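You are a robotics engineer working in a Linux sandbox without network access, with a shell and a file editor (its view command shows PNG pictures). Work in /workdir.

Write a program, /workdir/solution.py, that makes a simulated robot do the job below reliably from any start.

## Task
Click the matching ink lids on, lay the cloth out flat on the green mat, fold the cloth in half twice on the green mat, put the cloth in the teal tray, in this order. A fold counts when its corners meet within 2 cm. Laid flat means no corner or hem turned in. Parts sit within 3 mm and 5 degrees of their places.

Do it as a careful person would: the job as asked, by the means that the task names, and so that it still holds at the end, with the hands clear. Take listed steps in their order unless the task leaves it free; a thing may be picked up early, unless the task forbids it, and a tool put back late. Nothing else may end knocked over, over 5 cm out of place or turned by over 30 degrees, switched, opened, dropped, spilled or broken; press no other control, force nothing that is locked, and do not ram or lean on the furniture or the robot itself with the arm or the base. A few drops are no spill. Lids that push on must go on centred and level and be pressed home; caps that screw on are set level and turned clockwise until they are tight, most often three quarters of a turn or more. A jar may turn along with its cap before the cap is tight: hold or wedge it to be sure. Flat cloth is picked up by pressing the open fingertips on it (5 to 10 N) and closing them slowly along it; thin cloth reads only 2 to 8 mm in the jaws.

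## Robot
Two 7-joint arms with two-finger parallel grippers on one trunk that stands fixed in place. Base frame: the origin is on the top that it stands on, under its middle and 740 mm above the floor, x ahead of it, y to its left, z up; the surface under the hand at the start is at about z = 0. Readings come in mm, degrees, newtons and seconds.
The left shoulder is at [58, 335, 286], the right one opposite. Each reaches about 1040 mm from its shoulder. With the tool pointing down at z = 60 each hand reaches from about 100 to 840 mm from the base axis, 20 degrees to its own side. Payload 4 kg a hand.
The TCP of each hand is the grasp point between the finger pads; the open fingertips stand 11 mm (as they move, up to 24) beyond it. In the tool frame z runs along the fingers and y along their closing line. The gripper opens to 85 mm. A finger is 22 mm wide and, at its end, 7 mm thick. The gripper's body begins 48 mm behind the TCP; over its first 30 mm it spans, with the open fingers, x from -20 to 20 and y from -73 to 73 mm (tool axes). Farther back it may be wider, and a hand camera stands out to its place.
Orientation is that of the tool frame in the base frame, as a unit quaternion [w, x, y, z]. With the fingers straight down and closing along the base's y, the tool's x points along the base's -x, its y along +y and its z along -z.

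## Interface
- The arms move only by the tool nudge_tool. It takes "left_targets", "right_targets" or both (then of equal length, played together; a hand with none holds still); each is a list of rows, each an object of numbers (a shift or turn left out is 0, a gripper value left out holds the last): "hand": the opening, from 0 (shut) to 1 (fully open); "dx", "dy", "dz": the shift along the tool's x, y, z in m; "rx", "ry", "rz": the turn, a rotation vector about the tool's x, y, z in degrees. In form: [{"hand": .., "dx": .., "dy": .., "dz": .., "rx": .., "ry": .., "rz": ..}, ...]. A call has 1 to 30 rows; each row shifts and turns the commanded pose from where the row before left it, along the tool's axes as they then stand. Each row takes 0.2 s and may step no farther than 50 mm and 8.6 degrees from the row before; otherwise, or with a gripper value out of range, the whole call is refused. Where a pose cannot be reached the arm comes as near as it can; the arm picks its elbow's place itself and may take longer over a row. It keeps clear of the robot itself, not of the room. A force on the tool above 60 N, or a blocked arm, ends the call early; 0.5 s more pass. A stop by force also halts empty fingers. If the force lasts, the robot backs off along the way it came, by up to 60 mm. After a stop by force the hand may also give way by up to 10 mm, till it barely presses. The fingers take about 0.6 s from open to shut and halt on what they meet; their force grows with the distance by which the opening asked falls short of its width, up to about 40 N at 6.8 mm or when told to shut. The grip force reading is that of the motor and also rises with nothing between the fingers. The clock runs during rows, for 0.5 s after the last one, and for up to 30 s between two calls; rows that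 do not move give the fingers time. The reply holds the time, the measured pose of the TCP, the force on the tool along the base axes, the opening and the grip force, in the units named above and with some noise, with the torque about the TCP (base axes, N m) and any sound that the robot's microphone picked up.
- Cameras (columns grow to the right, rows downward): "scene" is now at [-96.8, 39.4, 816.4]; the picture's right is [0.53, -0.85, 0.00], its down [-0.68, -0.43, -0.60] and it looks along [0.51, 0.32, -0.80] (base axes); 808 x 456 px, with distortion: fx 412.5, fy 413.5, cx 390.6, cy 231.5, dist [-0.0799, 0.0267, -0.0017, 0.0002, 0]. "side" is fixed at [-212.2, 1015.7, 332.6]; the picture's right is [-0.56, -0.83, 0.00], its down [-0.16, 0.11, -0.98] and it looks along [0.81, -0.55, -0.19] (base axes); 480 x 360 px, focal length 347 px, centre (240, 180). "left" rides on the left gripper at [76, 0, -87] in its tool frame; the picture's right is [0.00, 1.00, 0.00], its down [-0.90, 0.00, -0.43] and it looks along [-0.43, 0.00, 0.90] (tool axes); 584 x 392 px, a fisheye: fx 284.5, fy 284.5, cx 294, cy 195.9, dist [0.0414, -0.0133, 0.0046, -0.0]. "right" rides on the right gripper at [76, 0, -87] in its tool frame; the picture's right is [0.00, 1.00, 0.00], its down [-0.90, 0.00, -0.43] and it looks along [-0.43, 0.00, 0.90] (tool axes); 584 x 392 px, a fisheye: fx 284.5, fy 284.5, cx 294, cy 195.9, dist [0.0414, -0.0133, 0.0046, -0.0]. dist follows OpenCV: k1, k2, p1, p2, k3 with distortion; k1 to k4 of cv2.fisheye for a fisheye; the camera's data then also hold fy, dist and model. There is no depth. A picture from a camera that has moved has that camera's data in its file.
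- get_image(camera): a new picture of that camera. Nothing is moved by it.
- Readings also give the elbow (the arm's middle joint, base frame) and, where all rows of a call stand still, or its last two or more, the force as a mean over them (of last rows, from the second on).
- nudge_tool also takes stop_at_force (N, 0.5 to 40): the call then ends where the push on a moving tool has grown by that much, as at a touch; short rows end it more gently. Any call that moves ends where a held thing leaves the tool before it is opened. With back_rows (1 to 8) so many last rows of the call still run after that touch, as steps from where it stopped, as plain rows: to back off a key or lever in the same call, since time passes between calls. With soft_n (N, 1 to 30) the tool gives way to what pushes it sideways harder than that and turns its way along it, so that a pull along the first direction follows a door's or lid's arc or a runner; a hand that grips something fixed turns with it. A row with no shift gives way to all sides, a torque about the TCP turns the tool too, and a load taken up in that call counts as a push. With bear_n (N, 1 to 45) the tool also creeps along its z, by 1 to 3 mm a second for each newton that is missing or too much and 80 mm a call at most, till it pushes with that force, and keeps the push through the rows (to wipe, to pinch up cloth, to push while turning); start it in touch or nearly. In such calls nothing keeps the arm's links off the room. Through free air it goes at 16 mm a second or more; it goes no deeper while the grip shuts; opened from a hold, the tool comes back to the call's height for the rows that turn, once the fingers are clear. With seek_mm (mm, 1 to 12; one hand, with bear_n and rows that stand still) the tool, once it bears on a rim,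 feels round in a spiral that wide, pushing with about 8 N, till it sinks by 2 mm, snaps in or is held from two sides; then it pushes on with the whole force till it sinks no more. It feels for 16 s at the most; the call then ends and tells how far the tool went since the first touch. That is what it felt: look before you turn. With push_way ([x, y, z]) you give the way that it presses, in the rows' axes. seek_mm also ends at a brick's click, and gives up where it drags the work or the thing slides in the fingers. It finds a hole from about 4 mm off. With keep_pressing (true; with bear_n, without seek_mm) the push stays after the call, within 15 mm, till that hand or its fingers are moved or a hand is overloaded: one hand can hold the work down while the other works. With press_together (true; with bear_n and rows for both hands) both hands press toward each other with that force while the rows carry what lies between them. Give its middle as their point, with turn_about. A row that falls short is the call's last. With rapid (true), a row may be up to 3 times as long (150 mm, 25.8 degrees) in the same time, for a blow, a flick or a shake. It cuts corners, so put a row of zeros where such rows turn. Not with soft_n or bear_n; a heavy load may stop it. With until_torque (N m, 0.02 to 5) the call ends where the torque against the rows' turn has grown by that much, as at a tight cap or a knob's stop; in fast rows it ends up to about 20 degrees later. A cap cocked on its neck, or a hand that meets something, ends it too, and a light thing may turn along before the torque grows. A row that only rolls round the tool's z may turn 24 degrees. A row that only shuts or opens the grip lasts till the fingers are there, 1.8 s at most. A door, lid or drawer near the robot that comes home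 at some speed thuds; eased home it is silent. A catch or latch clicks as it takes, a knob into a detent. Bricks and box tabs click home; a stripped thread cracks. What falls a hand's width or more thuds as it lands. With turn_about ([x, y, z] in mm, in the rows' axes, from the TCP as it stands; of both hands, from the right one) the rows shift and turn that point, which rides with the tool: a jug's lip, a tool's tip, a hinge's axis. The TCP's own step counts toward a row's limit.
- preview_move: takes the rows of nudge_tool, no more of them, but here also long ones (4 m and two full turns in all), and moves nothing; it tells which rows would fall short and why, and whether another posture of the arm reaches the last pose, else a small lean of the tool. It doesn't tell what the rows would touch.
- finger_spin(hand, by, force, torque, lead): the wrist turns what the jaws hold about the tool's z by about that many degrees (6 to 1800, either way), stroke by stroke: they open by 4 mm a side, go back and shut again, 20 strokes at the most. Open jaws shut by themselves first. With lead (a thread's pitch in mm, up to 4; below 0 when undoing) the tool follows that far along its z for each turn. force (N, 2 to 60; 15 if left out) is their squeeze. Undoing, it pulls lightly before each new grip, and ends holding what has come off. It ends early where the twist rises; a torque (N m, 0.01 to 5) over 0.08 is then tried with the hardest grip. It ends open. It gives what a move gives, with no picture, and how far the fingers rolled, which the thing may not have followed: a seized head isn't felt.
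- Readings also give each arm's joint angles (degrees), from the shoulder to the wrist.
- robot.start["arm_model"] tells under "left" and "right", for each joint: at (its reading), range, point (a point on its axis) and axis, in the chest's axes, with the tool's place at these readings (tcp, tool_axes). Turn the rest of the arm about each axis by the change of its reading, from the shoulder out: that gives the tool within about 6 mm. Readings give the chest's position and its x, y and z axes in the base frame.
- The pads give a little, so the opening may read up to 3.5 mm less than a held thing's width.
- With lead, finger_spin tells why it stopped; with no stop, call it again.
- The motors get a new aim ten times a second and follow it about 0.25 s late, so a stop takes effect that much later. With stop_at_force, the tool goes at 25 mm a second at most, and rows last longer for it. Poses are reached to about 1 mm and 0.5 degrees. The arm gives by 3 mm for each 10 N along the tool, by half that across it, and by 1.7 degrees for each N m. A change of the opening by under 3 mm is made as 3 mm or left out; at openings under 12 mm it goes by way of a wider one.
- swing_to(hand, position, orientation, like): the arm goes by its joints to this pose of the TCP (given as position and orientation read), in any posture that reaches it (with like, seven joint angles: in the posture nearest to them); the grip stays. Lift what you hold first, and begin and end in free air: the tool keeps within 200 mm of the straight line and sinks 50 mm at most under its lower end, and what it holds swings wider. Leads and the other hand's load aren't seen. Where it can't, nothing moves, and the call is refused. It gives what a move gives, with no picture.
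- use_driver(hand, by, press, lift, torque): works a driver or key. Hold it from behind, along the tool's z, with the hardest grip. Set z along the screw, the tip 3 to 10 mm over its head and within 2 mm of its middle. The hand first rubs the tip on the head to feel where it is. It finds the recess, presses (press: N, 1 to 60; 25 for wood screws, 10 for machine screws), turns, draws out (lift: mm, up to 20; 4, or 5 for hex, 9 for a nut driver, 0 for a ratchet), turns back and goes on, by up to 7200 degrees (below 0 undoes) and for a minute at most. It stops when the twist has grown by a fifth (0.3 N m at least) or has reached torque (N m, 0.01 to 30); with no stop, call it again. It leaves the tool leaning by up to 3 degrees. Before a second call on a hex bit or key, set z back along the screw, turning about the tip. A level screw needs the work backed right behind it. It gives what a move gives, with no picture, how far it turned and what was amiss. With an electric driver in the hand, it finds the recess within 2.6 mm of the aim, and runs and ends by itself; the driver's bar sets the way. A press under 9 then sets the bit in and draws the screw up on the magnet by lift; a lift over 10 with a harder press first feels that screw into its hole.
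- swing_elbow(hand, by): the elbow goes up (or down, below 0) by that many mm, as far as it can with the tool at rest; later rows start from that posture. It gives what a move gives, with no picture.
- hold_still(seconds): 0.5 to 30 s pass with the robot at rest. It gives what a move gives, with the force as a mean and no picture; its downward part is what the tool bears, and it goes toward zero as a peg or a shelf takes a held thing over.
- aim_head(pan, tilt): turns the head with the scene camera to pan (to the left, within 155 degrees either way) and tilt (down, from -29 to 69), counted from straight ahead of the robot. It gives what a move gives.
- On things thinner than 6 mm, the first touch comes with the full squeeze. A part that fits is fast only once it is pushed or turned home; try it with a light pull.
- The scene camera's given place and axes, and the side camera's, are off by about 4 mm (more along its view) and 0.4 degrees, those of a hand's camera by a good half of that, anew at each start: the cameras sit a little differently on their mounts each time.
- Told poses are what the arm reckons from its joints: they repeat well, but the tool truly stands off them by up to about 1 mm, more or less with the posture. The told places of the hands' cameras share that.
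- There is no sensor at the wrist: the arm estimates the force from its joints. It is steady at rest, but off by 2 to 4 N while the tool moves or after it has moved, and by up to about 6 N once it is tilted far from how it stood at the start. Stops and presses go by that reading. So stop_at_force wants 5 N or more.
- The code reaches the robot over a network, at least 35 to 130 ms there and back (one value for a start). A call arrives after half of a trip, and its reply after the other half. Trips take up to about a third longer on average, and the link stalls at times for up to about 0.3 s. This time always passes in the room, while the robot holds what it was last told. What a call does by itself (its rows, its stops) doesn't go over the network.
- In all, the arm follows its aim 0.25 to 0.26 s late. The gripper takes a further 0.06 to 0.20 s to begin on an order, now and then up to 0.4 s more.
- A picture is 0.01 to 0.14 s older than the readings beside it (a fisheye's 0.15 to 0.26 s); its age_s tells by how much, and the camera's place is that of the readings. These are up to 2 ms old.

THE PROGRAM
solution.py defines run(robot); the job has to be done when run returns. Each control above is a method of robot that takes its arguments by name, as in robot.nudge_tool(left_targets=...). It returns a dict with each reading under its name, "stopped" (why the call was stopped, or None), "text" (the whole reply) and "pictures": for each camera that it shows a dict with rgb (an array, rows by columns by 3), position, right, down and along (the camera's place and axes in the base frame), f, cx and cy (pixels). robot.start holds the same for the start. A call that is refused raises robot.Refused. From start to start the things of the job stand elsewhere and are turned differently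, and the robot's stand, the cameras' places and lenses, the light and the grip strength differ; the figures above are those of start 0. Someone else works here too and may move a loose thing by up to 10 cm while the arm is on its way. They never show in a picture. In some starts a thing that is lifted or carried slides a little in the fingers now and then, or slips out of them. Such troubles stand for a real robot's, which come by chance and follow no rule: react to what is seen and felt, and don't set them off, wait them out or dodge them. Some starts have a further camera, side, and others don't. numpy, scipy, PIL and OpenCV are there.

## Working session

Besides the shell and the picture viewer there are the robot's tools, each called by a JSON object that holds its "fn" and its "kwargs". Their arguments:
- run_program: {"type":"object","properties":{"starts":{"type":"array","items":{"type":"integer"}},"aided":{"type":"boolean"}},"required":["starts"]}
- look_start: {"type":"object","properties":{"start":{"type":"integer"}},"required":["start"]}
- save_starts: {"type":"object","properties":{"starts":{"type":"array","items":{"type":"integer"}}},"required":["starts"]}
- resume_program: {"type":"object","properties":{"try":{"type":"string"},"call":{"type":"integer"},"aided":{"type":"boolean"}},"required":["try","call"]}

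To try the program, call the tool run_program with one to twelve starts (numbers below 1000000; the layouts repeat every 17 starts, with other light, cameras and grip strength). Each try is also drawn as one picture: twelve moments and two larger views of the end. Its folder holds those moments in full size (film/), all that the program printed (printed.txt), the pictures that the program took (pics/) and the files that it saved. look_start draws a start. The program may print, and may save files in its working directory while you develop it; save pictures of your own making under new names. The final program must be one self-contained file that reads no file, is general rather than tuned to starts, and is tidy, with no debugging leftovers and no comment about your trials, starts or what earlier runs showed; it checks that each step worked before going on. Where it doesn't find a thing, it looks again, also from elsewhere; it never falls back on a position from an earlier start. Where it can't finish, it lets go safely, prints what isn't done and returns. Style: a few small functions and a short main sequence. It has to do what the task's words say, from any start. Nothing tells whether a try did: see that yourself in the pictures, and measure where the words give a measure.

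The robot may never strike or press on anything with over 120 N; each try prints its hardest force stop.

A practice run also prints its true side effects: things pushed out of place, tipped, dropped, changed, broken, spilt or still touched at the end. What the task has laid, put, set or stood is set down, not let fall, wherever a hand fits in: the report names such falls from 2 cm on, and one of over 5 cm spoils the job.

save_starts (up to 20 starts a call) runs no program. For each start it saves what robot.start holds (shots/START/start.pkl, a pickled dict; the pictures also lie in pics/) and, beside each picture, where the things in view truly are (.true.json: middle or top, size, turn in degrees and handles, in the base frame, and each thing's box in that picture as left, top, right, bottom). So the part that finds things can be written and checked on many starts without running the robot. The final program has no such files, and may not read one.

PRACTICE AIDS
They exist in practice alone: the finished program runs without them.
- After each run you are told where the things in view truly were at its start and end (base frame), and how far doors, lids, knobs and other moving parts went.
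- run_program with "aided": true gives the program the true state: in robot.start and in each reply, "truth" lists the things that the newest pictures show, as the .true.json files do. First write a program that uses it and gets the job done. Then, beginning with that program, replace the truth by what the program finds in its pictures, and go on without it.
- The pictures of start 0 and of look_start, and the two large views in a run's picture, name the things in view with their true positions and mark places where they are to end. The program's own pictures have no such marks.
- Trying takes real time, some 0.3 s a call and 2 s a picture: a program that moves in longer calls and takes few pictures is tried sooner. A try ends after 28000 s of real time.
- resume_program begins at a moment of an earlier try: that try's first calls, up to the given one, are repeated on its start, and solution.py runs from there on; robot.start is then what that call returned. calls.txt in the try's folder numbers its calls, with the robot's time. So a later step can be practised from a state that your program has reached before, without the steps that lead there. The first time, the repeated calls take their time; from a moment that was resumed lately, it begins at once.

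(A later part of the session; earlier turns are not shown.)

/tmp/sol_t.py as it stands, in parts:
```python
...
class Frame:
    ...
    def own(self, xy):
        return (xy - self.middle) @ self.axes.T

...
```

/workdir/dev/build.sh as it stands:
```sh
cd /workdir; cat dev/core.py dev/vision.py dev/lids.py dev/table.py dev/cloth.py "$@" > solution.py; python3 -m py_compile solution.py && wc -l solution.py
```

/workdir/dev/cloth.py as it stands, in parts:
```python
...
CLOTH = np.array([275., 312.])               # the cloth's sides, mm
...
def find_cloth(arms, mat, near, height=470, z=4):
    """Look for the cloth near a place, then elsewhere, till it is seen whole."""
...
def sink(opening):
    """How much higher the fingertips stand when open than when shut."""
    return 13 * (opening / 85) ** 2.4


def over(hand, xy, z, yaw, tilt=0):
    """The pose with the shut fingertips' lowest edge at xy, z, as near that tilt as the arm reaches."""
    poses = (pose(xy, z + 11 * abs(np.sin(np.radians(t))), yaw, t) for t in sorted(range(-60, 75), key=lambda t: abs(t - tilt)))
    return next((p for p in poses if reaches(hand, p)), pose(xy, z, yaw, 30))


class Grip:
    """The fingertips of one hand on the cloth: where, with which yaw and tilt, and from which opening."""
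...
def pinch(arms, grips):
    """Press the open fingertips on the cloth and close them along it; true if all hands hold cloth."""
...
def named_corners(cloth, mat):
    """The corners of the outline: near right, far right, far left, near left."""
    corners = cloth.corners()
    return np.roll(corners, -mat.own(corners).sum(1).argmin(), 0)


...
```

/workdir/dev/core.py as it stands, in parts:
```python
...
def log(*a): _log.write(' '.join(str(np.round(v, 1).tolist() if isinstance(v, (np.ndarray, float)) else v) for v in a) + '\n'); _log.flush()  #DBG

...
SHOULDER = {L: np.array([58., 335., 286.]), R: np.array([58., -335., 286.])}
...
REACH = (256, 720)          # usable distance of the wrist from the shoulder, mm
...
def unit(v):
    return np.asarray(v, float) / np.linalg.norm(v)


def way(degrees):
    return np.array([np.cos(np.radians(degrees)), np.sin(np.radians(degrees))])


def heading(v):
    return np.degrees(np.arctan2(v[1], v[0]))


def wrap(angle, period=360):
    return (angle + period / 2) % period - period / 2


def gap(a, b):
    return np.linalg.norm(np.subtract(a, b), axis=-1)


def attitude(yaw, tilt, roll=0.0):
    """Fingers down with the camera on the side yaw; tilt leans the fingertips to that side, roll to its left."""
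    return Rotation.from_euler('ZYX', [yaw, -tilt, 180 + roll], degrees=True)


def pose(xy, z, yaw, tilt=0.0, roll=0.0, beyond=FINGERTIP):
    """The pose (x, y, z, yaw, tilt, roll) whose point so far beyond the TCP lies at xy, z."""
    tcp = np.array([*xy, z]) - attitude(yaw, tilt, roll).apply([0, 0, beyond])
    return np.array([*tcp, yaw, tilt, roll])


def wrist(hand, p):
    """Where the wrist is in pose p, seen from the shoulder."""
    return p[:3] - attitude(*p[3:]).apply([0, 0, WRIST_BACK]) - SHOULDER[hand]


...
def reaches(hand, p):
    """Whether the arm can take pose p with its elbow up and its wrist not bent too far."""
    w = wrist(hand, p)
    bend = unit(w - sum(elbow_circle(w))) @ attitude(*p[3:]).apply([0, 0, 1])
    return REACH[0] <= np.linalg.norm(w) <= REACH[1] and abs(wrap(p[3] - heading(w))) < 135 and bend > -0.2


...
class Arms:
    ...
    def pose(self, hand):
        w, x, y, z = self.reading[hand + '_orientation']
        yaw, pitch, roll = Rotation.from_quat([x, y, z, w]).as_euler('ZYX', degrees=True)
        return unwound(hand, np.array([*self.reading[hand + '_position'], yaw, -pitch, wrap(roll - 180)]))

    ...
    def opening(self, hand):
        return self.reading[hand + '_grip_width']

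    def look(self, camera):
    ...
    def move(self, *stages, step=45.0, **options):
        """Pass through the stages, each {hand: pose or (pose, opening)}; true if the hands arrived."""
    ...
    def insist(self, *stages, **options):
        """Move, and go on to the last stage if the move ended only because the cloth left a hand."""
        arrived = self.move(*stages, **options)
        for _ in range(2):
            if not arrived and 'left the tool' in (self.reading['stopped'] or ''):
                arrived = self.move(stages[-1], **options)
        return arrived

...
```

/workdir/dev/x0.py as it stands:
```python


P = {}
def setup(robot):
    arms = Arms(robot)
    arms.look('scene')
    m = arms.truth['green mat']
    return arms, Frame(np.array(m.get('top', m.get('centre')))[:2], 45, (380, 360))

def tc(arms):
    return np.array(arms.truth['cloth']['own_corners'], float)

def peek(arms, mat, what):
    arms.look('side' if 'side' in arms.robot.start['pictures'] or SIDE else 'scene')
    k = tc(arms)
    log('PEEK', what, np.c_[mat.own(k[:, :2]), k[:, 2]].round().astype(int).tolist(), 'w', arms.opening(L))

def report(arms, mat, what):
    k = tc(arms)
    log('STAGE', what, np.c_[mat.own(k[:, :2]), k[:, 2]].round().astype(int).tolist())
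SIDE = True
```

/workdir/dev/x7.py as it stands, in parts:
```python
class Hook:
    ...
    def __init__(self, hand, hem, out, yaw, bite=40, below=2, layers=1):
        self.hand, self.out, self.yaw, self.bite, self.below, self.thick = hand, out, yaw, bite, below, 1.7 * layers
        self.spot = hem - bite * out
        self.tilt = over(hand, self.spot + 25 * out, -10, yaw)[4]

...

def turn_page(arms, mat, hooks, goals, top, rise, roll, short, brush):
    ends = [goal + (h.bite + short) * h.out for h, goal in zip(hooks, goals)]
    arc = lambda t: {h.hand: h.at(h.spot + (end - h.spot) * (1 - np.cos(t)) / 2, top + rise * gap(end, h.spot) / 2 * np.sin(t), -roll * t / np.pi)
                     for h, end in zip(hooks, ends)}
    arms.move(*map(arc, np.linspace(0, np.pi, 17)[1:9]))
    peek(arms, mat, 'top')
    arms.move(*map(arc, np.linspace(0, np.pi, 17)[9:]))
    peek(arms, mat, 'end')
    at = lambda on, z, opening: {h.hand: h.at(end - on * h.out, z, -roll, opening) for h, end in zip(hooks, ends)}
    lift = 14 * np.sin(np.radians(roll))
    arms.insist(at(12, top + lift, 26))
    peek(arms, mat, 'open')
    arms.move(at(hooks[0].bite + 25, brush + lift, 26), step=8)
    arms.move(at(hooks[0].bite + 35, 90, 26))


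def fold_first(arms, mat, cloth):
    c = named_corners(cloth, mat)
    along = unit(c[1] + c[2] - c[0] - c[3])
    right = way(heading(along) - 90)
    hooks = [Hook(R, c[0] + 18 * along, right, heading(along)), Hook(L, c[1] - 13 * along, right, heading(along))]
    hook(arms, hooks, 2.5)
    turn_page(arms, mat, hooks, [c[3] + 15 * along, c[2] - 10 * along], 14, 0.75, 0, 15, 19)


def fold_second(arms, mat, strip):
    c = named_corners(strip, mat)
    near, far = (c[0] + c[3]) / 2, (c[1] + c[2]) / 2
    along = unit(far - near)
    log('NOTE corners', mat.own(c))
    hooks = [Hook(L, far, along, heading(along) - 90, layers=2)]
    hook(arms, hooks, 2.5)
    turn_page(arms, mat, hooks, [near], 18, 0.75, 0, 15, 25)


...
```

{"fn": "resume_program", "kwargs": {"try": "038_start5", "call": 40, "aided": true}}

```text
start 5: the program ran to its end; ended at 154 s after 35 calls; force stops 0; side effects: none; picture: runs/047_start5/film.png
truly, at the start (base frame, mm): ink pad block middle [419.0, 309.0, 13.0], turned -136.0 degrees; red ink pad lid middle [306.0, 335.0, 8.0], turned 18.0 degrees; green ink pad lid middle [405.0, 440.0, 8.0], turned -148.0 degrees; blue ink pad lid middle [335.0, 404.0, 8.0], turned 142.0 degrees; cloth middle [570.0, 156.0, 17.0], its own corners [[628.0, 110.0, 1.0], [542.0, 54.0, 1.0], [456.0, 177.0, 9.0], [624.0, 246.0, 3.0]], 33% lying open; green mat top [677.0, 500.0, 2.0], turned -135.0 degrees; cloth tray top [885.0, 737.0, 4.0], turned -135.0 degrees
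truly, at the end (base frame, mm): ink pad block middle [419.0, 309.0, 13.0], turned -136.0 degrees; red ink pad lid middle [306.0, 335.0, 8.0], turned 18.0 degrees; green ink pad lid middle [405.0, 440.0, 8.0], turned -148.0 degrees; blue ink pad lid middle [335.0, 404.0, 8.0], turned 142.0 degrees; cloth middle [560.0, 520.0, 12.0], its own corners [[535.0, 503.0, 3.0], [473.0, 515.0, 3.0], [516.0, 434.0, 3.0], [572.0, 539.0, 17.0]], 26% lying open; green mat top [677.0, 500.0, 2.0], turned -135.0 degrees; cloth tray top [885.0, 737.0, 4.0], turned -135.0 degrees
```

```bash
cd /workdir; python3 dev/seq.py 300 047
```

```text
STAGE FLAT [[126, -170, 3], [-145, -166, 3], [-151, 148, 3], [124, 146, 4]]
NOTE [[0.0, -1.7, 2.1], [-2.0, 0.5, 8.1]]
GRIP [(0.3, (33.0)), (2.3, (0.0))] [[2.8, -2.7, 1.8], [-1.9, 5.6, 5.4]]
PEEK hang [[-171, -133, 40], [-206, -103, 283], [-206, 115, 298], [-141, 167, 89]] w 2.3
[9] t=11 ['stopped in row 11 (right hand): the held thing left the tool; the commanded pose is now the measured one']

PEEK lower [[-123, -122, 4], [-158, -44, 3], [-33, 115, 124], [-57, 170, 3]] w 2.3
PEEK end [[-122, -122, 4], [-158, -44, 3], [-168, 115, 6], [-57, 170, 3]] w 2.3
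PEEK open [[-122, -122, 4], [-158, -44, 3], [-169, 134, 5], [-57, 170, 3]] w 52.1
STAGE STRIP [[-122, -122, 4], [-158, -44, 3], [-171, 123, 4], [-57, 170, 3]]
NOTE corners [[-117.6, -116.7], [-14.7, -105.0], [-2.0, 175.0], [-167.4, 124.1]]
NOTE [[-0.2, -2.3, 2.6], [-1.6, 1.7, 6.7]]
GRIP [(1.7, (37.0)), (27.1, (0.0))] [[0.9, 1.2, 1.6], [-35.6, 22.1, 12.5]]
PEEK hang [[-98, 103, 3], [-134, 155, 3], [-161, 120, 271], [-17, 184, 228]] w 2.3
PEEK lower [[-98, 103, 3], [-132, 155, 3], [-150, -52, 100], [-18, 23, 55]] w 2.3
PEEK end [[-98, 103, 4], [-132, 155, 3], [-158, 54, 13], [-43, 88, 11]] w 2.3
PEEK open [[-98, 103, 3], [-134, 155, 3], [-161, 68, 3], [-46, 103, 17]] w 52.5
STAGE PACKET [[-98, 103, 3], [-134, 155, 3], [-161, 67, 3], [-47, 102, 17]]
PEEK packet [[-98, 103, 3], [-134, 155, 3], [-161, 67, 3], [-47, 102, 17]] w 85.1
```

View /tmp/a.png

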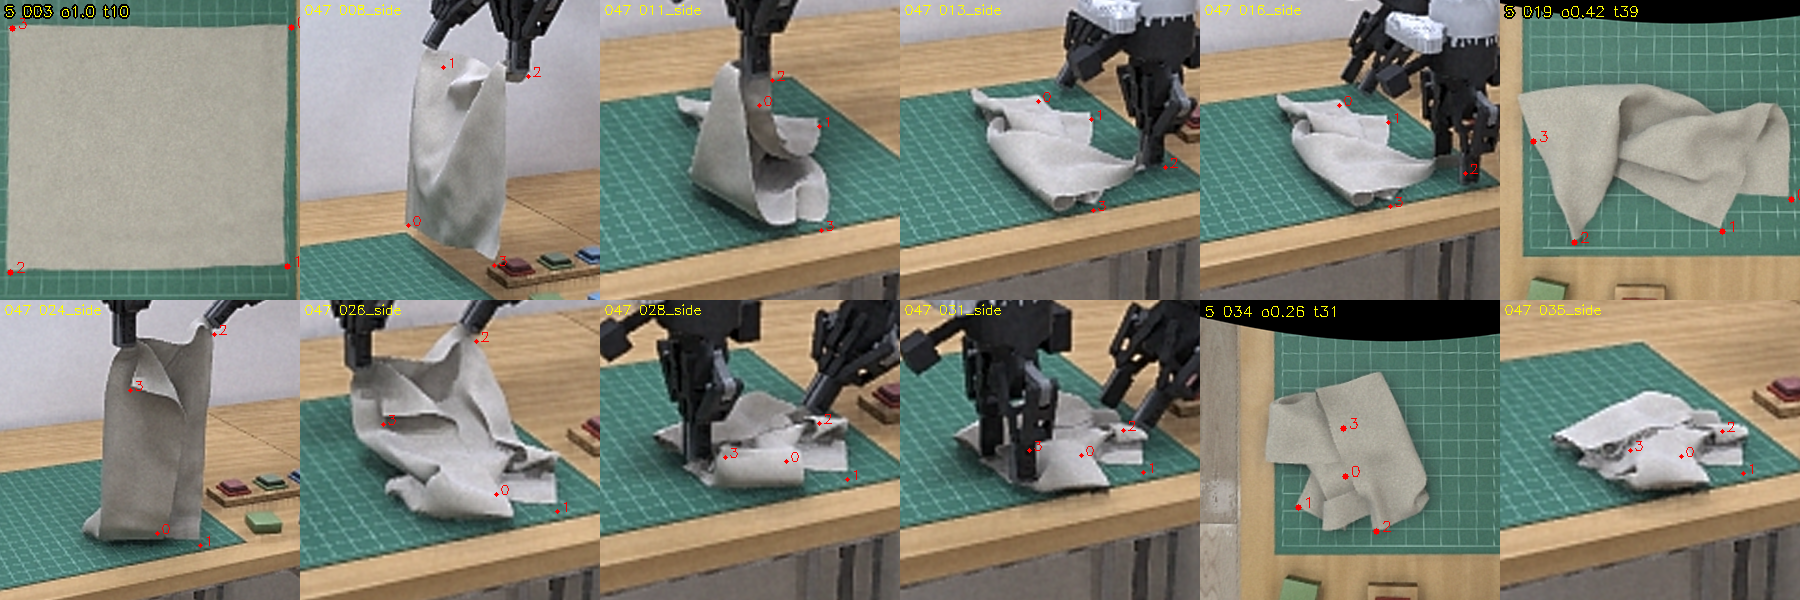

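```bash
cd /workdir; cat dev/x6.py; grep -E "^(PEEK|STAGE|GRIP|NOTE)" runs/044*/log.txt runs/043*/log.txt | cut -c1-200; grep -B3 -A1 GRIP runs/044*/log.txt | cut -c1-330
```

```text
def carry(hand, xy, z, yaw, opening=0):
    """The goal with the fingertips at xy, z, the tool leaning away from the shoulder as far as the reach asks."""
    axis = np.r_[way(heading(xy - SHOULDER[hand][:2]) - 90), 0]
    for lean in range(80):
        turn = Rotation.from_rotvec(axis * lean, degrees=True) * attitude(yaw, 0)
        low = np.abs(turn.as_matrix()[2, :2]) @ (11, opening / 2 + 6)
        turned, pitch, roll = turn.as_euler('ZYX', degrees=True)
        p = pose(xy, z + low - sink(opening), turned, -pitch, wrap(roll - 180))
        if np.linalg.norm(wrist(hand, p)) <= REACH[1]:
            break
    return p, opening


def fold_first(arms, mat, cloth):
    c = named_corners(cloth, mat)
    near, far = (c[0] + c[3]) / 2, (c[1] + c[2]) / 2
    along, half = unit(far - near), CLOTH[int(gap(near, far) < 294)] / 2
    right = way(heading(along) - 90)
    grips = [Grip(R, near + 22 * along + BIAS * right, heading(along), floor=0.5), Grip(L, far - 18 * along + BIAS * right, heading(along), floor=0.5)]
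    middle, span = (grips[0].xy + grips[1].xy) / 2, gap(grips[0].xy, grips[1].xy)
    at = lambda xy, z, yaw, opening=0: {hand: carry(hand, xy + end * span / 2 * way(yaw), z, yaw, opening) for hand, end in ((R, -1), (L, 1))}
    if pinch(arms, grips):
        log('NOTE', arms.reading['left_force'], arms.reading['right_force'])
        arms.move({g.hand: g.at(60) for g in grips}, {g.hand: g.at(half + 30) for g in grips}, step=30)
        peek(arms, mat, 'hang')
        start, across = mat.at(-15, 0), mat.yaw + 90
        arms.move(*(at(middle + (start - middle) * s - 60 * np.sin(np.pi * s) * mat.axes[0], half + 30, heading(along) + wrap(across - heading(along)) * s) for s in np.linspace(0.1, 1, 10)), step=30)
        peek(arms, mat, 'turned')
        arms.insist(*(at(mat.at(a, 0), z, across) for a, z in ((-20, half - 3), (-70, 0.62 * half), (-120, 30), (-155, 8))), step=20)
        peek(arms, mat, 'down')
        arms.insist(at(mat.at(-155, 0), 6, across, 30))
        arms.insist(at(mat.at(-200, 0), 70, across, 30), at(mat.at(-220, 0), 130, across, 30))


def run(robot):
    arms, mat = setup(robot)
    cloth = find_cloth(arms, mat, mat.middle)
    fold_first(arms, mat, cloth)
    strip = find_cloth(arms, mat, mat.at(-90, 0), 400, 6)
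    report(arms, mat, 'STRIP')
    peek(arms, mat, 'strip')
BIAS = 0
runs/044_start5/log.txt:GRIP [(2.3, np.float64(38.0)), (6.9, np.float64(5.0))]
runs/044_start5/log.txt:NOTE [-2.0, 4.4, 4.4] [-0.5, -1.9, 3.2]
runs/044_start5/log.txt:PEEK hang [[119, -6, 29], [-146, 7, 51], [-144, 6, 44], [128, 22, 65]] w 2.0
runs/044_start5/log.txt:PEEK turned [[-4, 115, 23], [-24, -154, 62], [-21, -147, 52], [-33, 127, 59]] w 2.3
runs/044_start5/log.txt:PEEK down [[-22, 125, 3], [-35, -148, 4], [-39, -142, 3], [-81, 133, 3]] w 2.3
runs/044_start5/log.txt:STAGE STRIP [[-22, 124, 3], [-36, -149, 4], [-39, -142, 3], [-81, 133, 3]]
runs/044_start5/log.txt:PEEK strip [[-22, 124, 3], [-36, -149, 4], [-39, -142, 3], [-81, 133, 3]] w 85.1
runs/043_start5/log.txt:GRIP [(2.3, np.float64(38.0)), (2.3, np.float64(5.0))]
runs/043_start5/log.txt:STAGE STRIP [[124, 36, 3], [-147, 20, 4], [-139, 28, 3], [134, 8, 4]]
runs/043_start5/log.txt:PEEK pushed [[124, 36, 4], [-143, 21, 7], [-124, 23, 8], [134, -13, 4]] w 60.4
runs/043_start5/log.txt:GRIP 2.3
runs/043_start5/log.txt:PEEK bottom pinched [[103, 45, 5], [-128, 35, 8], [-108, 36, 4], [123, -4, 4]] w 2.3
runs/043_start5/log.txt:PEEK arch [[103, 45, 5], [-129, 35, 8], [-109, 37, 4], [123, -4, 4]] w 70.3
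runs/043_start5/log.txt:PEEK pulled [[104, 54, 5], [-129, 37, 7], [-120, 50, 3], [124, 21, 4]] w 70.3
runs/043_start5/log.txt:GRIP 3.6
runs/043_start5/log.txt:PEEK gripped [[104, 54, 4], [-127, 40, 8], [-98, 63, 3], [102, 34, 5]] w 3.6
runs/043_start5/log.txt:PEEK lift 60 [[76, 57, 4], [-96, 47, 7], [-64, 63, 3], [73, 35, 5]] w 3.6
runs/043_start5/log.txt:PEEK lift 140 [[4, 5, 20], [-37, -4, 23], [-29, 22, 55], [-14, -24, 31]] w 3.6
runs/043_start5/log.txt:PEEK hang [[-1, -1, 116], [-42, -16, 117], [-37, 11, 150], [-13, -30, 127]] w 3.6
runs/043_start5/log.txt:PEEK half [[79, 44, 23], [41, 27, 18], [42, 57, 54], [71, 16, 32]] w 3.6
runs/043_start5/log.txt:PEEK down [[0, 59, 3], [-14, 31, 3], [-45, 66, 12], [-2, 33, 12]] w 3.6
runs/043_start5/log.txt:STAGE PACKET [[1, 62, 3], [-12, 35, 3], [-46, 70, 8], [1, 37, 9]]
[4] t=103.5 r n=17 p=[584.5, 399.2, 71.8, 45.1, 38.0, -0.1] F=[-0.1, 0.2, -2.1] w=50.2 gf=0.1 l n=17 p=[757.6, 573.5, 72.2, 44.9, 6.1, 0.1] F=[0.4, 4.2, -1.5] w=50.2 gf=0.1 
[5] t=104.7 r n=3 p=[585.4, 400.1, 26.5, 44.9, 38.4, 0.2] F=[1.1, -1.1, 6.5] w=50.2 gf=0.5 l n=3 p=[759.1, 574.3, 25.6, 45.0, 5.4, 0.1] F=[-2.3, 3.9, 5.2] w=50.2 gf=0.4 
[6] t=114.1 r n=9 p=[585.6, 400.3, 28.6, 45.1, 38.0, -0.1] F=[-0.5, -1.9, 3.2] w=2.3 gf=43.7 l n=9 p=[759.1, 574.7, 28.6, 45.2, 5.5, 0.1] F=[-2.0, 4.4, 4.4] w=6.9 gf=5.6 
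GRIP [(2.3, np.float64(38.0)), (6.9, np.float64(5.0))]
NOTE [-2.0, 4.4, 4.4] [-0.5, -1.9, 3.2]
```

```bash
cd /workdir; cat > dev/x9.py <<'E'

def carry(hand, xy, z, yaw, opening=0):
    """The goal with the fingertips at xy, z, the tool leaning away from the shoulder as far as the reach asks."""
    axis = np.r_[way(heading(xy - SHOULDER[hand][:2]) - 90), 0]
    for lean in range(80):
        turn = Rotation.from_rotvec(axis * lean, degrees=True) * attitude(yaw, 0)
        low = np.abs(turn.as_matrix()[2, :2]) @ (11, opening / 2 + 6)
        turned, pitch, roll = turn.as_euler('ZYX', degrees=True)
        p = pose(xy, z + low - sink(opening), turned, -pitch, wrap(roll - 180))
        if np.linalg.norm(wrist(hand, p)) <= REACH[1]:
            break
    return p, opening


def fold_first(arms, mat, cloth):
    c = named_corners(cloth, mat)
    near, far = (c[0] + c[3]) / 2, (c[1] + c[2]) / 2
    along, half = unit(far - near), CLOTH[int(gap(near, far) < 294)] / 2
    grips = [Grip(R, near + 22 * along, heading(along), floor=2 - DEPTH), Grip(L, far - 18 * along, heading(along), floor=2 - DEPTH)]
    middle, span = (grips[0].xy + grips[1].xy) / 2, gap(grips[0].xy, grips[1].xy)
    at = lambda xy, z, yaw, opening=0: {hand: carry(hand, xy + end * span / 2 * way(yaw), z, yaw, opening) for hand, end in ((R, -1), (L, 1))}
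    if pinch(arms, grips):
        log('NOTE', arms.reading['left_force'], arms.reading['right_force'])
        arms.move({g.hand: g.at(60) for g in grips}, {g.hand: g.at(half + 30 + DEPTH) for g in grips}, step=30)
        peek(arms, mat, 'hang')
        start, across = mat.at(-15, 0), mat.yaw + 90
        arms.move(*(at(middle + (start - middle) * s - 60 * np.sin(np.pi * s) * mat.axes[0], half + 30, heading(along) + wrap(across - heading(along)) * s) for s in np.linspace(0.1, 1, 10)), step=30)
        arms.insist(*(at(mat.at(a, 0), z, across) for a, z in ((-20, half - 3), (-70, 0.62 * half), (-120, 30), (-155, 8))), step=20)
        peek(arms, mat, 'down')
        arms.insist(at(mat.at(-155, 0), 6, across, 30))
        arms.insist(at(mat.at(-200, 0), 70, across, 30), at(mat.at(-220, 0), 130, across, 30))


class Hook:
    """A grip across a hem: the inner finger stands on the cloth, the outer one pushes the hem up against it."""

    def __init__(self, hand, hem, out, yaw, bite=40, below=2, layers=1):
        self.hand, self.out, self.yaw, self.bite, self.below, self.thick = hand, out, yaw, bite, below, 1.7 * layers
        self.spot = hem - bite * out
        self.tilt = over(hand, self.spot + 25 * out, -15, yaw)[4]

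    def closing(self, z, opening):
        roll = min(np.degrees(self.thick / (opening + 7)), 6)
        return self.at(self.spot + opening / 2 * self.out, self.below + self.thick / 2 + z, roll, opening, self.tilt)

    def at(self, xy, z, roll=0, opening=0, tilt=None):
        """The goal with the middle of the fingertips at xy, z; roll lowers the outer finger."""
        for tilt in [tilt] if tilt is not None else sorted(range(-60, 80), key=lambda t: abs(t - self.tilt)):
            p = pose(xy, z - sink(opening) + 11 * abs(np.sin(np.radians(tilt))), self.yaw, tilt, roll * np.sign(self.out @ way(self.yaw - 90)))
            if reaches(self.hand, p):
                break
        return p, opening if opening > 12 else 0


def hook(arms, hooks, press):
    at = lambda z, share=1: {h.hand: h.closing(z, share * (h.bite + 9)) for h in hooks}
    arms.move(at(110), at(50))
    arms.move(at(14), at(-press), step=25)
    log('NOTE', [arms.reading[h.hand + '_force'] for h in hooks])
    arms.move(*(at(-press, share) for share in np.linspace(0.9, 0, 10)))
    log('GRIP', [(arms.opening(h.hand), h.tilt) for h in hooks], [arms.reading[h.hand + '_force'] for h in hooks])


def lay_over(arms, mat, hooks, ends, back, length, inset, top):
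    """Hang the cloth, lay its lower half going back, and the held half over that; ends are where the grips end."""
    at = lambda x, z, opening=0: {h.hand: h.at(end + (x - inset) * back + opening / 2 * h.out, z, 0, opening) for h, end in zip(hooks, ends)}
    drop, half = length - inset, length / 2
    arms.move({h.hand: h.at(h.spot, 100) for h in hooks}, at(-25, drop + 25), step=30)
    peek(arms, mat, 'hang')
    arms.insist(at(-10, drop + 5), at(25, drop - 17), at(half + 10, drop - half), step=18)
    peek(arms, mat, 'lower')
    arms.look(L)
    arms.insist(at(half - 25, drop - half - 10), at(inset + 30, top + 35), at(inset, top), step=18)
    peek(arms, mat, 'end')
    arms.insist(at(inset, top, 20))
    arms.move(*(at(inset, top, w) for w in (28, 36, 44, 52)))
    peek(arms, mat, 'open')
    arms.move(at(inset, 90, 52))


def fold_second(arms, mat, strip):
    c = named_corners(strip, mat)
    right = unit(c[0] + c[1] - c[2] - c[3])
    along = way(heading(right) + 90)
    log('NOTE corners', mat.own(c))
    hooks = [Hook(R, c[0] + 20 * along, right, heading(along), layers=2), Hook(L, c[1] - 18 * along, right, heading(along), layers=2)]
    hook(arms, hooks, 6)
    length = CLOTH[int(gap(c[0], c[3]) > 294)]
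    lay_over(arms, mat, hooks, [h.spot - 50 * right for h in hooks], -right, length, 40, 12)


def run(robot):
    arms, mat = setup(robot)
    cloth = find_cloth(arms, mat, mat.middle)
    report(arms, mat, 'FLAT')
    fold_first(arms, mat, cloth)
    strip = find_cloth(arms, mat, mat.at(-90, 0), 400, 6)
    report(arms, mat, 'STRIP')
    fold_second(arms, mat, strip)
    packet = find_cloth(arms, mat, mat.at(-90, 0), 350, 8)
    report(arms, mat, 'PACKET')
    peek(arms, mat, 'packet')
DEPTH = 8
E
bash dev/build.sh dev/x0.py dev/x9.py
```

```text
1122 solution.py
```

{"fn": "resume_program", "kwargs": {"try": "038_start5", "call": 40, "aided": true}}

```text
start 5: the program ran to its end; ended at 153 s after 32 calls; force stops 0; side effects: none; picture: runs/048_start5/film.png
truly, at the start (base frame, mm): ink pad block middle [419.0, 309.0, 13.0], turned -136.0 degrees; red ink pad lid middle [306.0, 335.0, 8.0], turned 18.0 degrees; green ink pad lid middle [405.0, 440.0, 8.0], turned -148.0 degrees; blue ink pad lid middle [335.0, 404.0, 8.0], turned 142.0 degrees; cloth middle [570.0, 156.0, 17.0], its own corners [[628.0, 110.0, 1.0], [542.0, 54.0, 1.0], [456.0, 177.0, 9.0], [624.0, 246.0, 3.0]], 33% lying open; green mat top [677.0, 500.0, 2.0], turned -135.0 degrees; cloth tray top [885.0, 737.0, 4.0], turned -135.0 degrees
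truly, at the end (base frame, mm): ink pad block middle [419.0, 309.0, 13.0], turned -136.0 degrees; red ink pad lid middle [306.0, 335.0, 8.0], turned 18.0 degrees; green ink pad lid middle [405.0, 440.0, 8.0], turned -148.0 degrees; blue ink pad lid middle [335.0, 404.0, 8.0], turned 142.0 degrees; cloth middle [620.0, 382.0, 17.0], its own corners [[716.0, 368.0, 3.0], [672.0, 428.0, 5.0], [621.0, 399.0, 9.0], [689.0, 335.0, 3.0]], 22% lying open; green mat top [677.0, 500.0, 2.0], turned -135.0 degrees; cloth tray top [885.0, 737.0, 4.0], turned -135.0 degrees
```

```bash
cd /workdir; python3 dev/seq.py 300 048
```

```text
STAGE FLAT [[126, -170, 3], [-145, -166, 3], [-151, 148, 3], [124, 146, 4]]
GRIP [(2.3, (38.0)), (4.0, (5.0))]
NOTE [-6.0, 5.4, 23.9] [-3.0, 1.4, 14.7]
PEEK hang [[129, -12, 35], [-144, -8, 37], [-146, -7, 33], [127, 8, 51]] w 3.6
PEEK down [[-26, 125, 3], [-41, -140, 3], [-47, -144, 3], [-59, 130, 3]] w 2.6
STAGE STRIP [[-25, 124, 3], [-47, -142, 3], [-53, -145, 3], [-59, 131, 3]]
NOTE corners [[-184.4, -145.3], [-43.3, -135.8], [-24.2, 127.3], [-181.2, 131.5]]
NOTE [[-0.9, -2.6, 5.2], [-1.4, -0.2, 11.7]]
GRIP [(4.3, (26.0)), (2.3, (0.0))] [[5.8, -3.4, 7.4], [4.2, -2.5, 9.7]]
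PEEK hang [[-65, -115, 16], [-49, -111, 261], [-84, -177, 241], [-109, -124, 3]] w 2.3
PEEK lower [[-71, -119, 4], [-40, 63, 98], [-66, 6, 82], [-108, -125, 3]] w 2.3
PEEK end [[-66, -120, 3], [-45, -46, 12], [-108, -30, 6], [-108, -125, 3]] w 2.3
PEEK open [[-65, -120, 4], [-54, -52, 6], [-111, -33, 7], [-108, -125, 3]] w 52.1
STAGE PACKET [[-66, -121, 3], [-54, -47, 5], [-111, -32, 9], [-108, -125, 3]]
PEEK packet [[-66, -121, 3], [-54, -47, 5], [-111, -32, 9], [-108, -125, 3]] w 84.8
```

View /tmp/a.png

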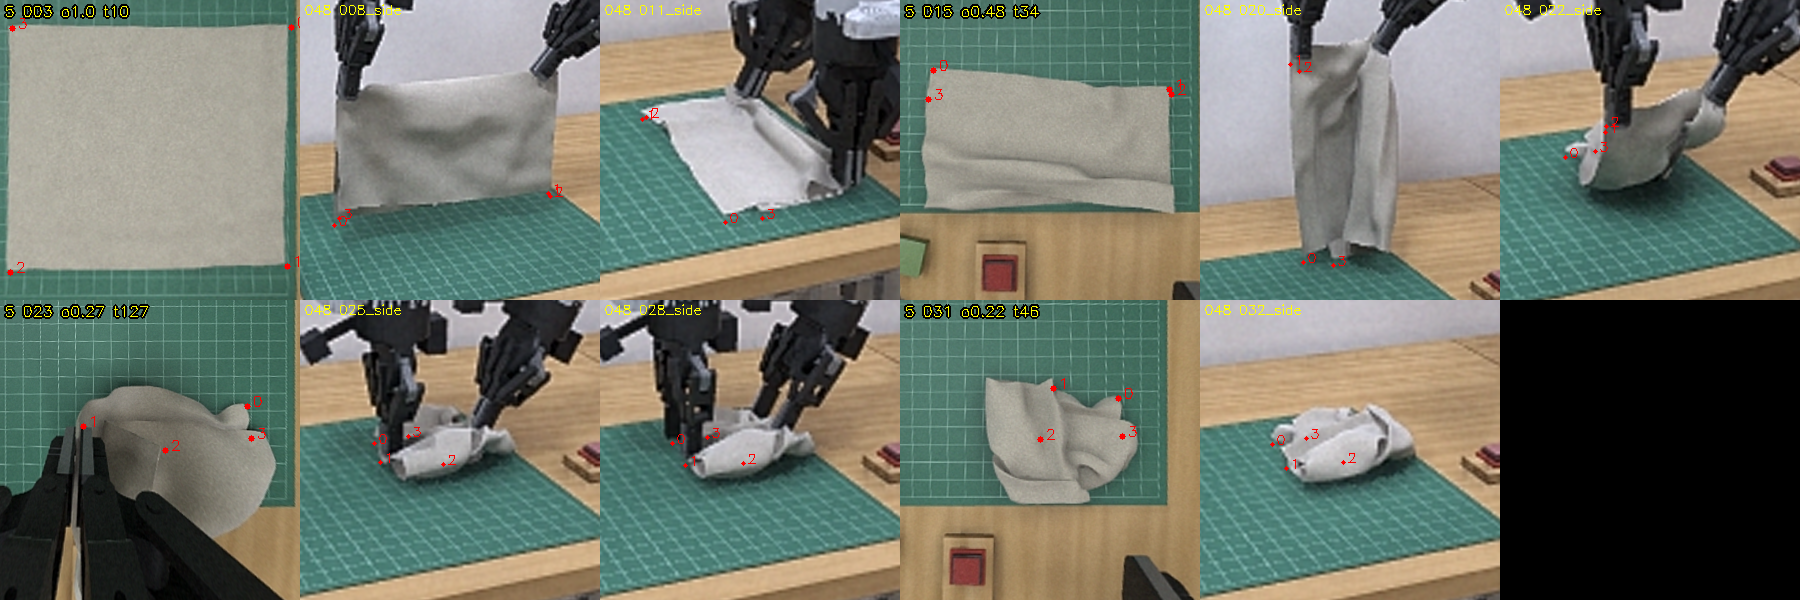

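```bash
cd /workdir; python3 - <<'E'
s=open('dev/x7.py').read()
a=s.index('def turn_page'); b=s.index('def fold_first')
s=s[:a]+'''def turn_page(arms, mat, hooks, goals, top, rise, short, brush):
    ends = [goal + (h.bite + short) * h.out for h, goal in zip(hooks, goals)]
    arc = lambda t, z: {h.hand: h.at(h.spot + (end - h.spot) * t, top + rise * z, 0) for h, end in zip(hooks, ends)}
    arms.move(arc(0.02, 0.35), arc(0.12, 0.75), arc(0.3, 1), arc(0.45, 0.95), step=20)
    peek(arms, mat, 'top')
    arms.move(arc(0.7, 0.55), arc(0.9, 0.15), arc(1, 0), step=15)
    peek(arms, mat, 'end')
    at = lambda on, z, opening: {h.hand: h.at(end - (on + opening / 2) * h.out, z, 0, opening) for h, end in zip(hooks, ends)}
    arms.insist(at(0, top, 20))
    arms.insist(at(0, brush, 55))
    peek(arms, mat, 'open')
    arms.move(at(25, brush, 55), step=8)
    peek(arms, mat, 'swept 25')
    arms.move(at(55, brush, 55), step=8)
    arms.move(at(65, 90, 55))


'''+s[b:]
s=s.replace("hook(arms, hooks, 2.5)","hook(arms, hooks, 6)").replace("14, 0.75, 0, 15, 19)","10, 70, 20, 8)").replace("18, 0.75, 0, 15, 25)","15, 70, 20, 13)").replace("25 * out, -10, yaw)","25 * out, -15, yaw)")
open('dev/x7.py','w').write(s)
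E
bash dev/build.sh dev/x0.py dev/x7.py
```

```text
1097 solution.py
```

{"fn": "resume_program", "kwargs": {"try": "038_start5", "call": 40, "aided": true}}

```text
start 5: the program ran to its end; ended at 149 s after 37 calls; force stops 0; side effects: none; picture: runs/049_start5/film.png
truly, at the start (base frame, mm): ink pad block middle [419.0, 309.0, 13.0], turned -136.0 degrees; red ink pad lid middle [306.0, 335.0, 8.0], turned 18.0 degrees; green ink pad lid middle [405.0, 440.0, 8.0], turned -148.0 degrees; blue ink pad lid middle [335.0, 404.0, 8.0], turned 142.0 degrees; cloth middle [570.0, 156.0, 17.0], its own corners [[628.0, 110.0, 1.0], [542.0, 54.0, 1.0], [456.0, 177.0, 9.0], [624.0, 246.0, 3.0]], 33% lying open; green mat top [677.0, 500.0, 2.0], turned -135.0 degrees; cloth tray top [885.0, 737.0, 4.0], turned -135.0 degrees
truly, at the end (base frame, mm): ink pad block middle [419.0, 309.0, 13.0], turned -136.0 degrees; red ink pad lid middle [306.0, 335.0, 8.0], turned 18.0 degrees; green ink pad lid middle [405.0, 440.0, 8.0], turned -148.0 degrees; blue ink pad lid middle [335.0, 404.0, 8.0], turned 142.0 degrees; cloth middle [568.0, 498.0, 9.0], its own corners [[499.0, 493.0, 5.0], [512.0, 451.0, 7.0], [467.0, 504.0, 3.0], [481.0, 511.0, 12.0]], 26% lying open; green mat top [677.0, 500.0, 2.0], turned -135.0 degrees; cloth tray top [885.0, 737.0, 4.0], turned -135.0 degrees
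```

```bash
cd /workdir; python3 dev/seq.py 300 049
```

```text
STAGE FLAT [[126, -170, 3], [-145, -166, 3], [-151, 148, 3], [124, 146, 4]]
NOTE [[0.1, -1.9, 6.1], [-3.6, 0.8, 7.5]]
GRIP [(6.3, (34.0)), (2.0, (22.0))] [[4.5, -6.3, 9.5], [2.9, -1.4, 5.3]]
PEEK top [[123, -28, 54], [-146, -34, 49], [-149, 145, 3], [128, 139, 4]] w 2.0
PEEK end [[125, 74, 5], [-146, 74, 6], [-146, 149, 3], [127, 140, 4]] w 2.3
PEEK open [[124, 78, 7], [-147, 74, 8], [-146, 151, 3], [127, 141, 4]] w 55.1
PEEK swept 25 [[127, 104, 12], [-148, 82, 10], [-146, 151, 3], [127, 142, 4]] w 55.1
STAGE STRIP [[124, 128, 12], [-144, 79, 9], [-146, 151, 3], [127, 142, 4]]
NOTE corners [[-151.1, 13.8], [128.9, 13.8], [116.2, 158.0], [-139.4, 154.9]]
NOTE [[-3.1, 0.3, 9.1]]
GRIP [(4.0, (0.0))] [[4.2, 6.4, 8.5]]
PEEK top [[11, 117, 109], [-146, 81, 10], [-146, 151, 3], [33, 125, 80]] w 4.0
PEEK end [[-84, 114, 43], [-148, 82, 11], [-146, 151, 3], [-59, 122, 15]] w 4.0
PEEK open [[-130, 122, 5], [-151, 82, 8], [-146, 151, 3], [-118, 144, 27]] w 55.1
PEEK swept 25 [[-130, 122, 5], [-151, 82, 8], [-146, 151, 3], [-120, 145, 25]] w 55.1
STAGE PACKET [[-131, 121, 5], [-151, 82, 7], [-146, 151, 3], [-131, 146, 12]]
PEEK packet [[-131, 121, 5], [-151, 82, 7], [-146, 151, 3], [-131, 146, 12]] w 85.1
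```

View /tmp/a.png

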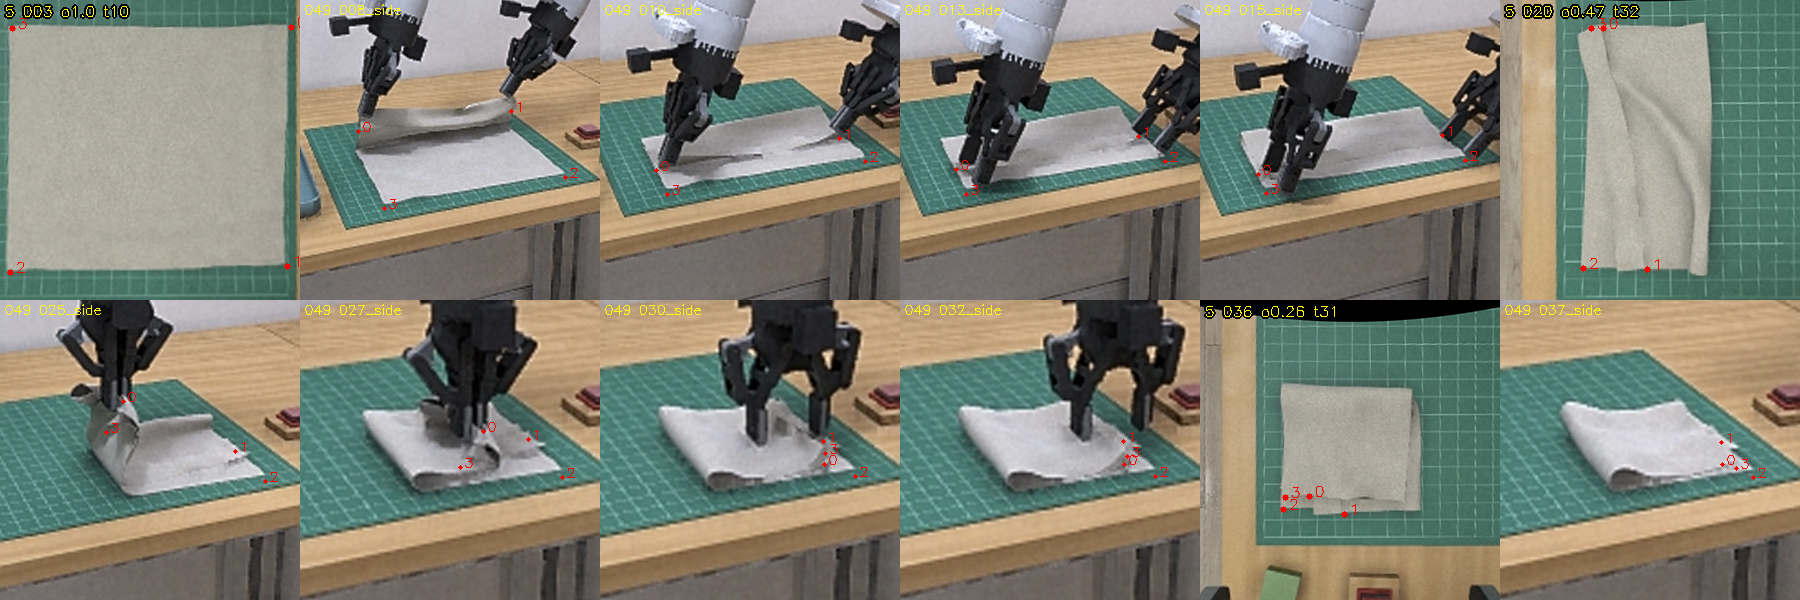

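```bash
cd /workdir; python3 - <<'E'
s=open('dev/x7.py').read()
s=s.replace("Hook(R, c[0] + 18 * along, right, heading(along)), Hook(L, c[1] - 13 * along, right, heading(along))","Hook(R, c[0] + 18 * along, right, heading(along), 30), Hook(L, c[1] - 13 * along, right, heading(along), 30)")
s=s.replace("10, 70, 20, 8)","14, 70, 20, 13)").replace("15, 70, 20, 13)","15, 70, 12, 13)")
s=s.replace("    hook(arms, hooks, 6)\n    turn_page(arms, mat, hooks, [c[3]","    log('NOTE corners', mat.own(c))\n    hook(arms, hooks, 6)\n    peek(arms, mat, 'hooked')\n    turn_page(arms, mat, hooks, [c[3]")
open('dev/x7.py','w').write(s)
E
bash dev/build.sh dev/x0.py dev/x7.py
```

```text
1099 solution.py
```

{"fn": "resume_program", "kwargs": {"try": "038_start5", "call": 40, "aided": true}}

```text
start 5: the program ran to its end; ended at 154 s after 38 calls; force stops 0; side effects: none; picture: runs/050_start5/film.png
truly, at the start (base frame, mm): ink pad block middle [419.0, 309.0, 13.0], turned -136.0 degrees; red ink pad lid middle [306.0, 335.0, 8.0], turned 18.0 degrees; green ink pad lid middle [405.0, 440.0, 8.0], turned -148.0 degrees; blue ink pad lid middle [335.0, 404.0, 8.0], turned 142.0 degrees; cloth middle [570.0, 156.0, 17.0], its own corners [[628.0, 110.0, 1.0], [542.0, 54.0, 1.0], [456.0, 177.0, 9.0], [624.0, 246.0, 3.0]], 33% lying open; green mat top [677.0, 500.0, 2.0], turned -135.0 degrees; cloth tray top [885.0, 737.0, 4.0], turned -135.0 degrees
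truly, at the end (base frame, mm): ink pad block middle [419.0, 309.0, 13.0], turned -136.0 degrees; red ink pad lid middle [306.0, 335.0, 8.0], turned 18.0 degrees; green ink pad lid middle [405.0, 440.0, 8.0], turned -148.0 degrees; blue ink pad lid middle [335.0, 404.0, 8.0], turned 142.0 degrees; cloth middle [576.0, 491.0, 7.0], its own corners [[483.0, 504.0, 12.0], [484.0, 489.0, 19.0], [472.0, 491.0, 3.0], [488.0, 505.0, 14.0]], 27% lying open; green mat top [677.0, 500.0, 2.0], turned -135.0 degrees; cloth tray top [885.0, 737.0, 4.0], turned -135.0 degrees
```

```bash
cd /workdir; python3 dev/seq.py 300 050
```

```text
STAGE FLAT [[126, -170, 3], [-145, -166, 3], [-151, 148, 3], [124, 146, 4]]
NOTE corners [[-140.0, -161.2], [129.4, -161.2], [125.2, 150.6], [-148.5, 148.5]]
NOTE [[-0.6, -2.9, 6.3], [-2.1, 4.6, 5.7]]
GRIP [(2.3, (34.0)), (2.3, (24.0))] [[6.0, -5.8, 9.6], [6.7, -1.6, 9.5]]
PEEK hooked [[124, -139, 3], [-141, -140, 6], [-152, 138, 3], [126, 136, 4]] w 2.3
PEEK top [[123, -27, 75], [-149, -28, 77], [-152, 138, 3], [126, 136, 4]] w 2.3
PEEK end [[124, 101, 13], [-154, 99, 15], [-152, 138, 3], [126, 136, 4]] w 2.3
PEEK open [[120, 98, 9], [-156, 98, 8], [-152, 138, 3], [126, 136, 4]] w 55.1
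PEEK swept 25 [[118, 117, 17], [-143, 115, 9], [-152, 138, 3], [126, 136, 4]] w 55.1
STAGE STRIP [[120, 128, 21], [-151, 120, 19], [-152, 138, 3], [126, 136, 4]]
NOTE corners [[-148.9, -11.7], [128.9, -5.3], [127.9, 137.9], [-143.6, 142.1]]
NOTE [[-2.8, 0.3, 9.4]]
GRIP [(5.3, (0.0))] [[-1.3, 5.6, 9.4]]
PEEK top [[31, 123, 112], [-146, 120, 19], [-151, 139, 3], [44, 102, 66]] w 2.3
PEEK end [[-74, 126, 51], [-145, 122, 20], [-151, 139, 3], [-52, 102, 11]] w 2.6
PEEK open [[-134, 139, 14], [-144, 127, 20], [-151, 139, 3], [-78, 116, 45]] w 55.4
PEEK swept 25 [[-135, 139, 13], [-144, 127, 19], [-151, 139, 3], [-110, 112, 50]] w 55.4
STAGE PACKET [[-134, 140, 12], [-144, 129, 19], [-151, 139, 3], [-130, 137, 14]]
PEEK packet [[-134, 140, 12], [-144, 129, 19], [-151, 139, 3], [-130, 137, 14]] w 85.1
```

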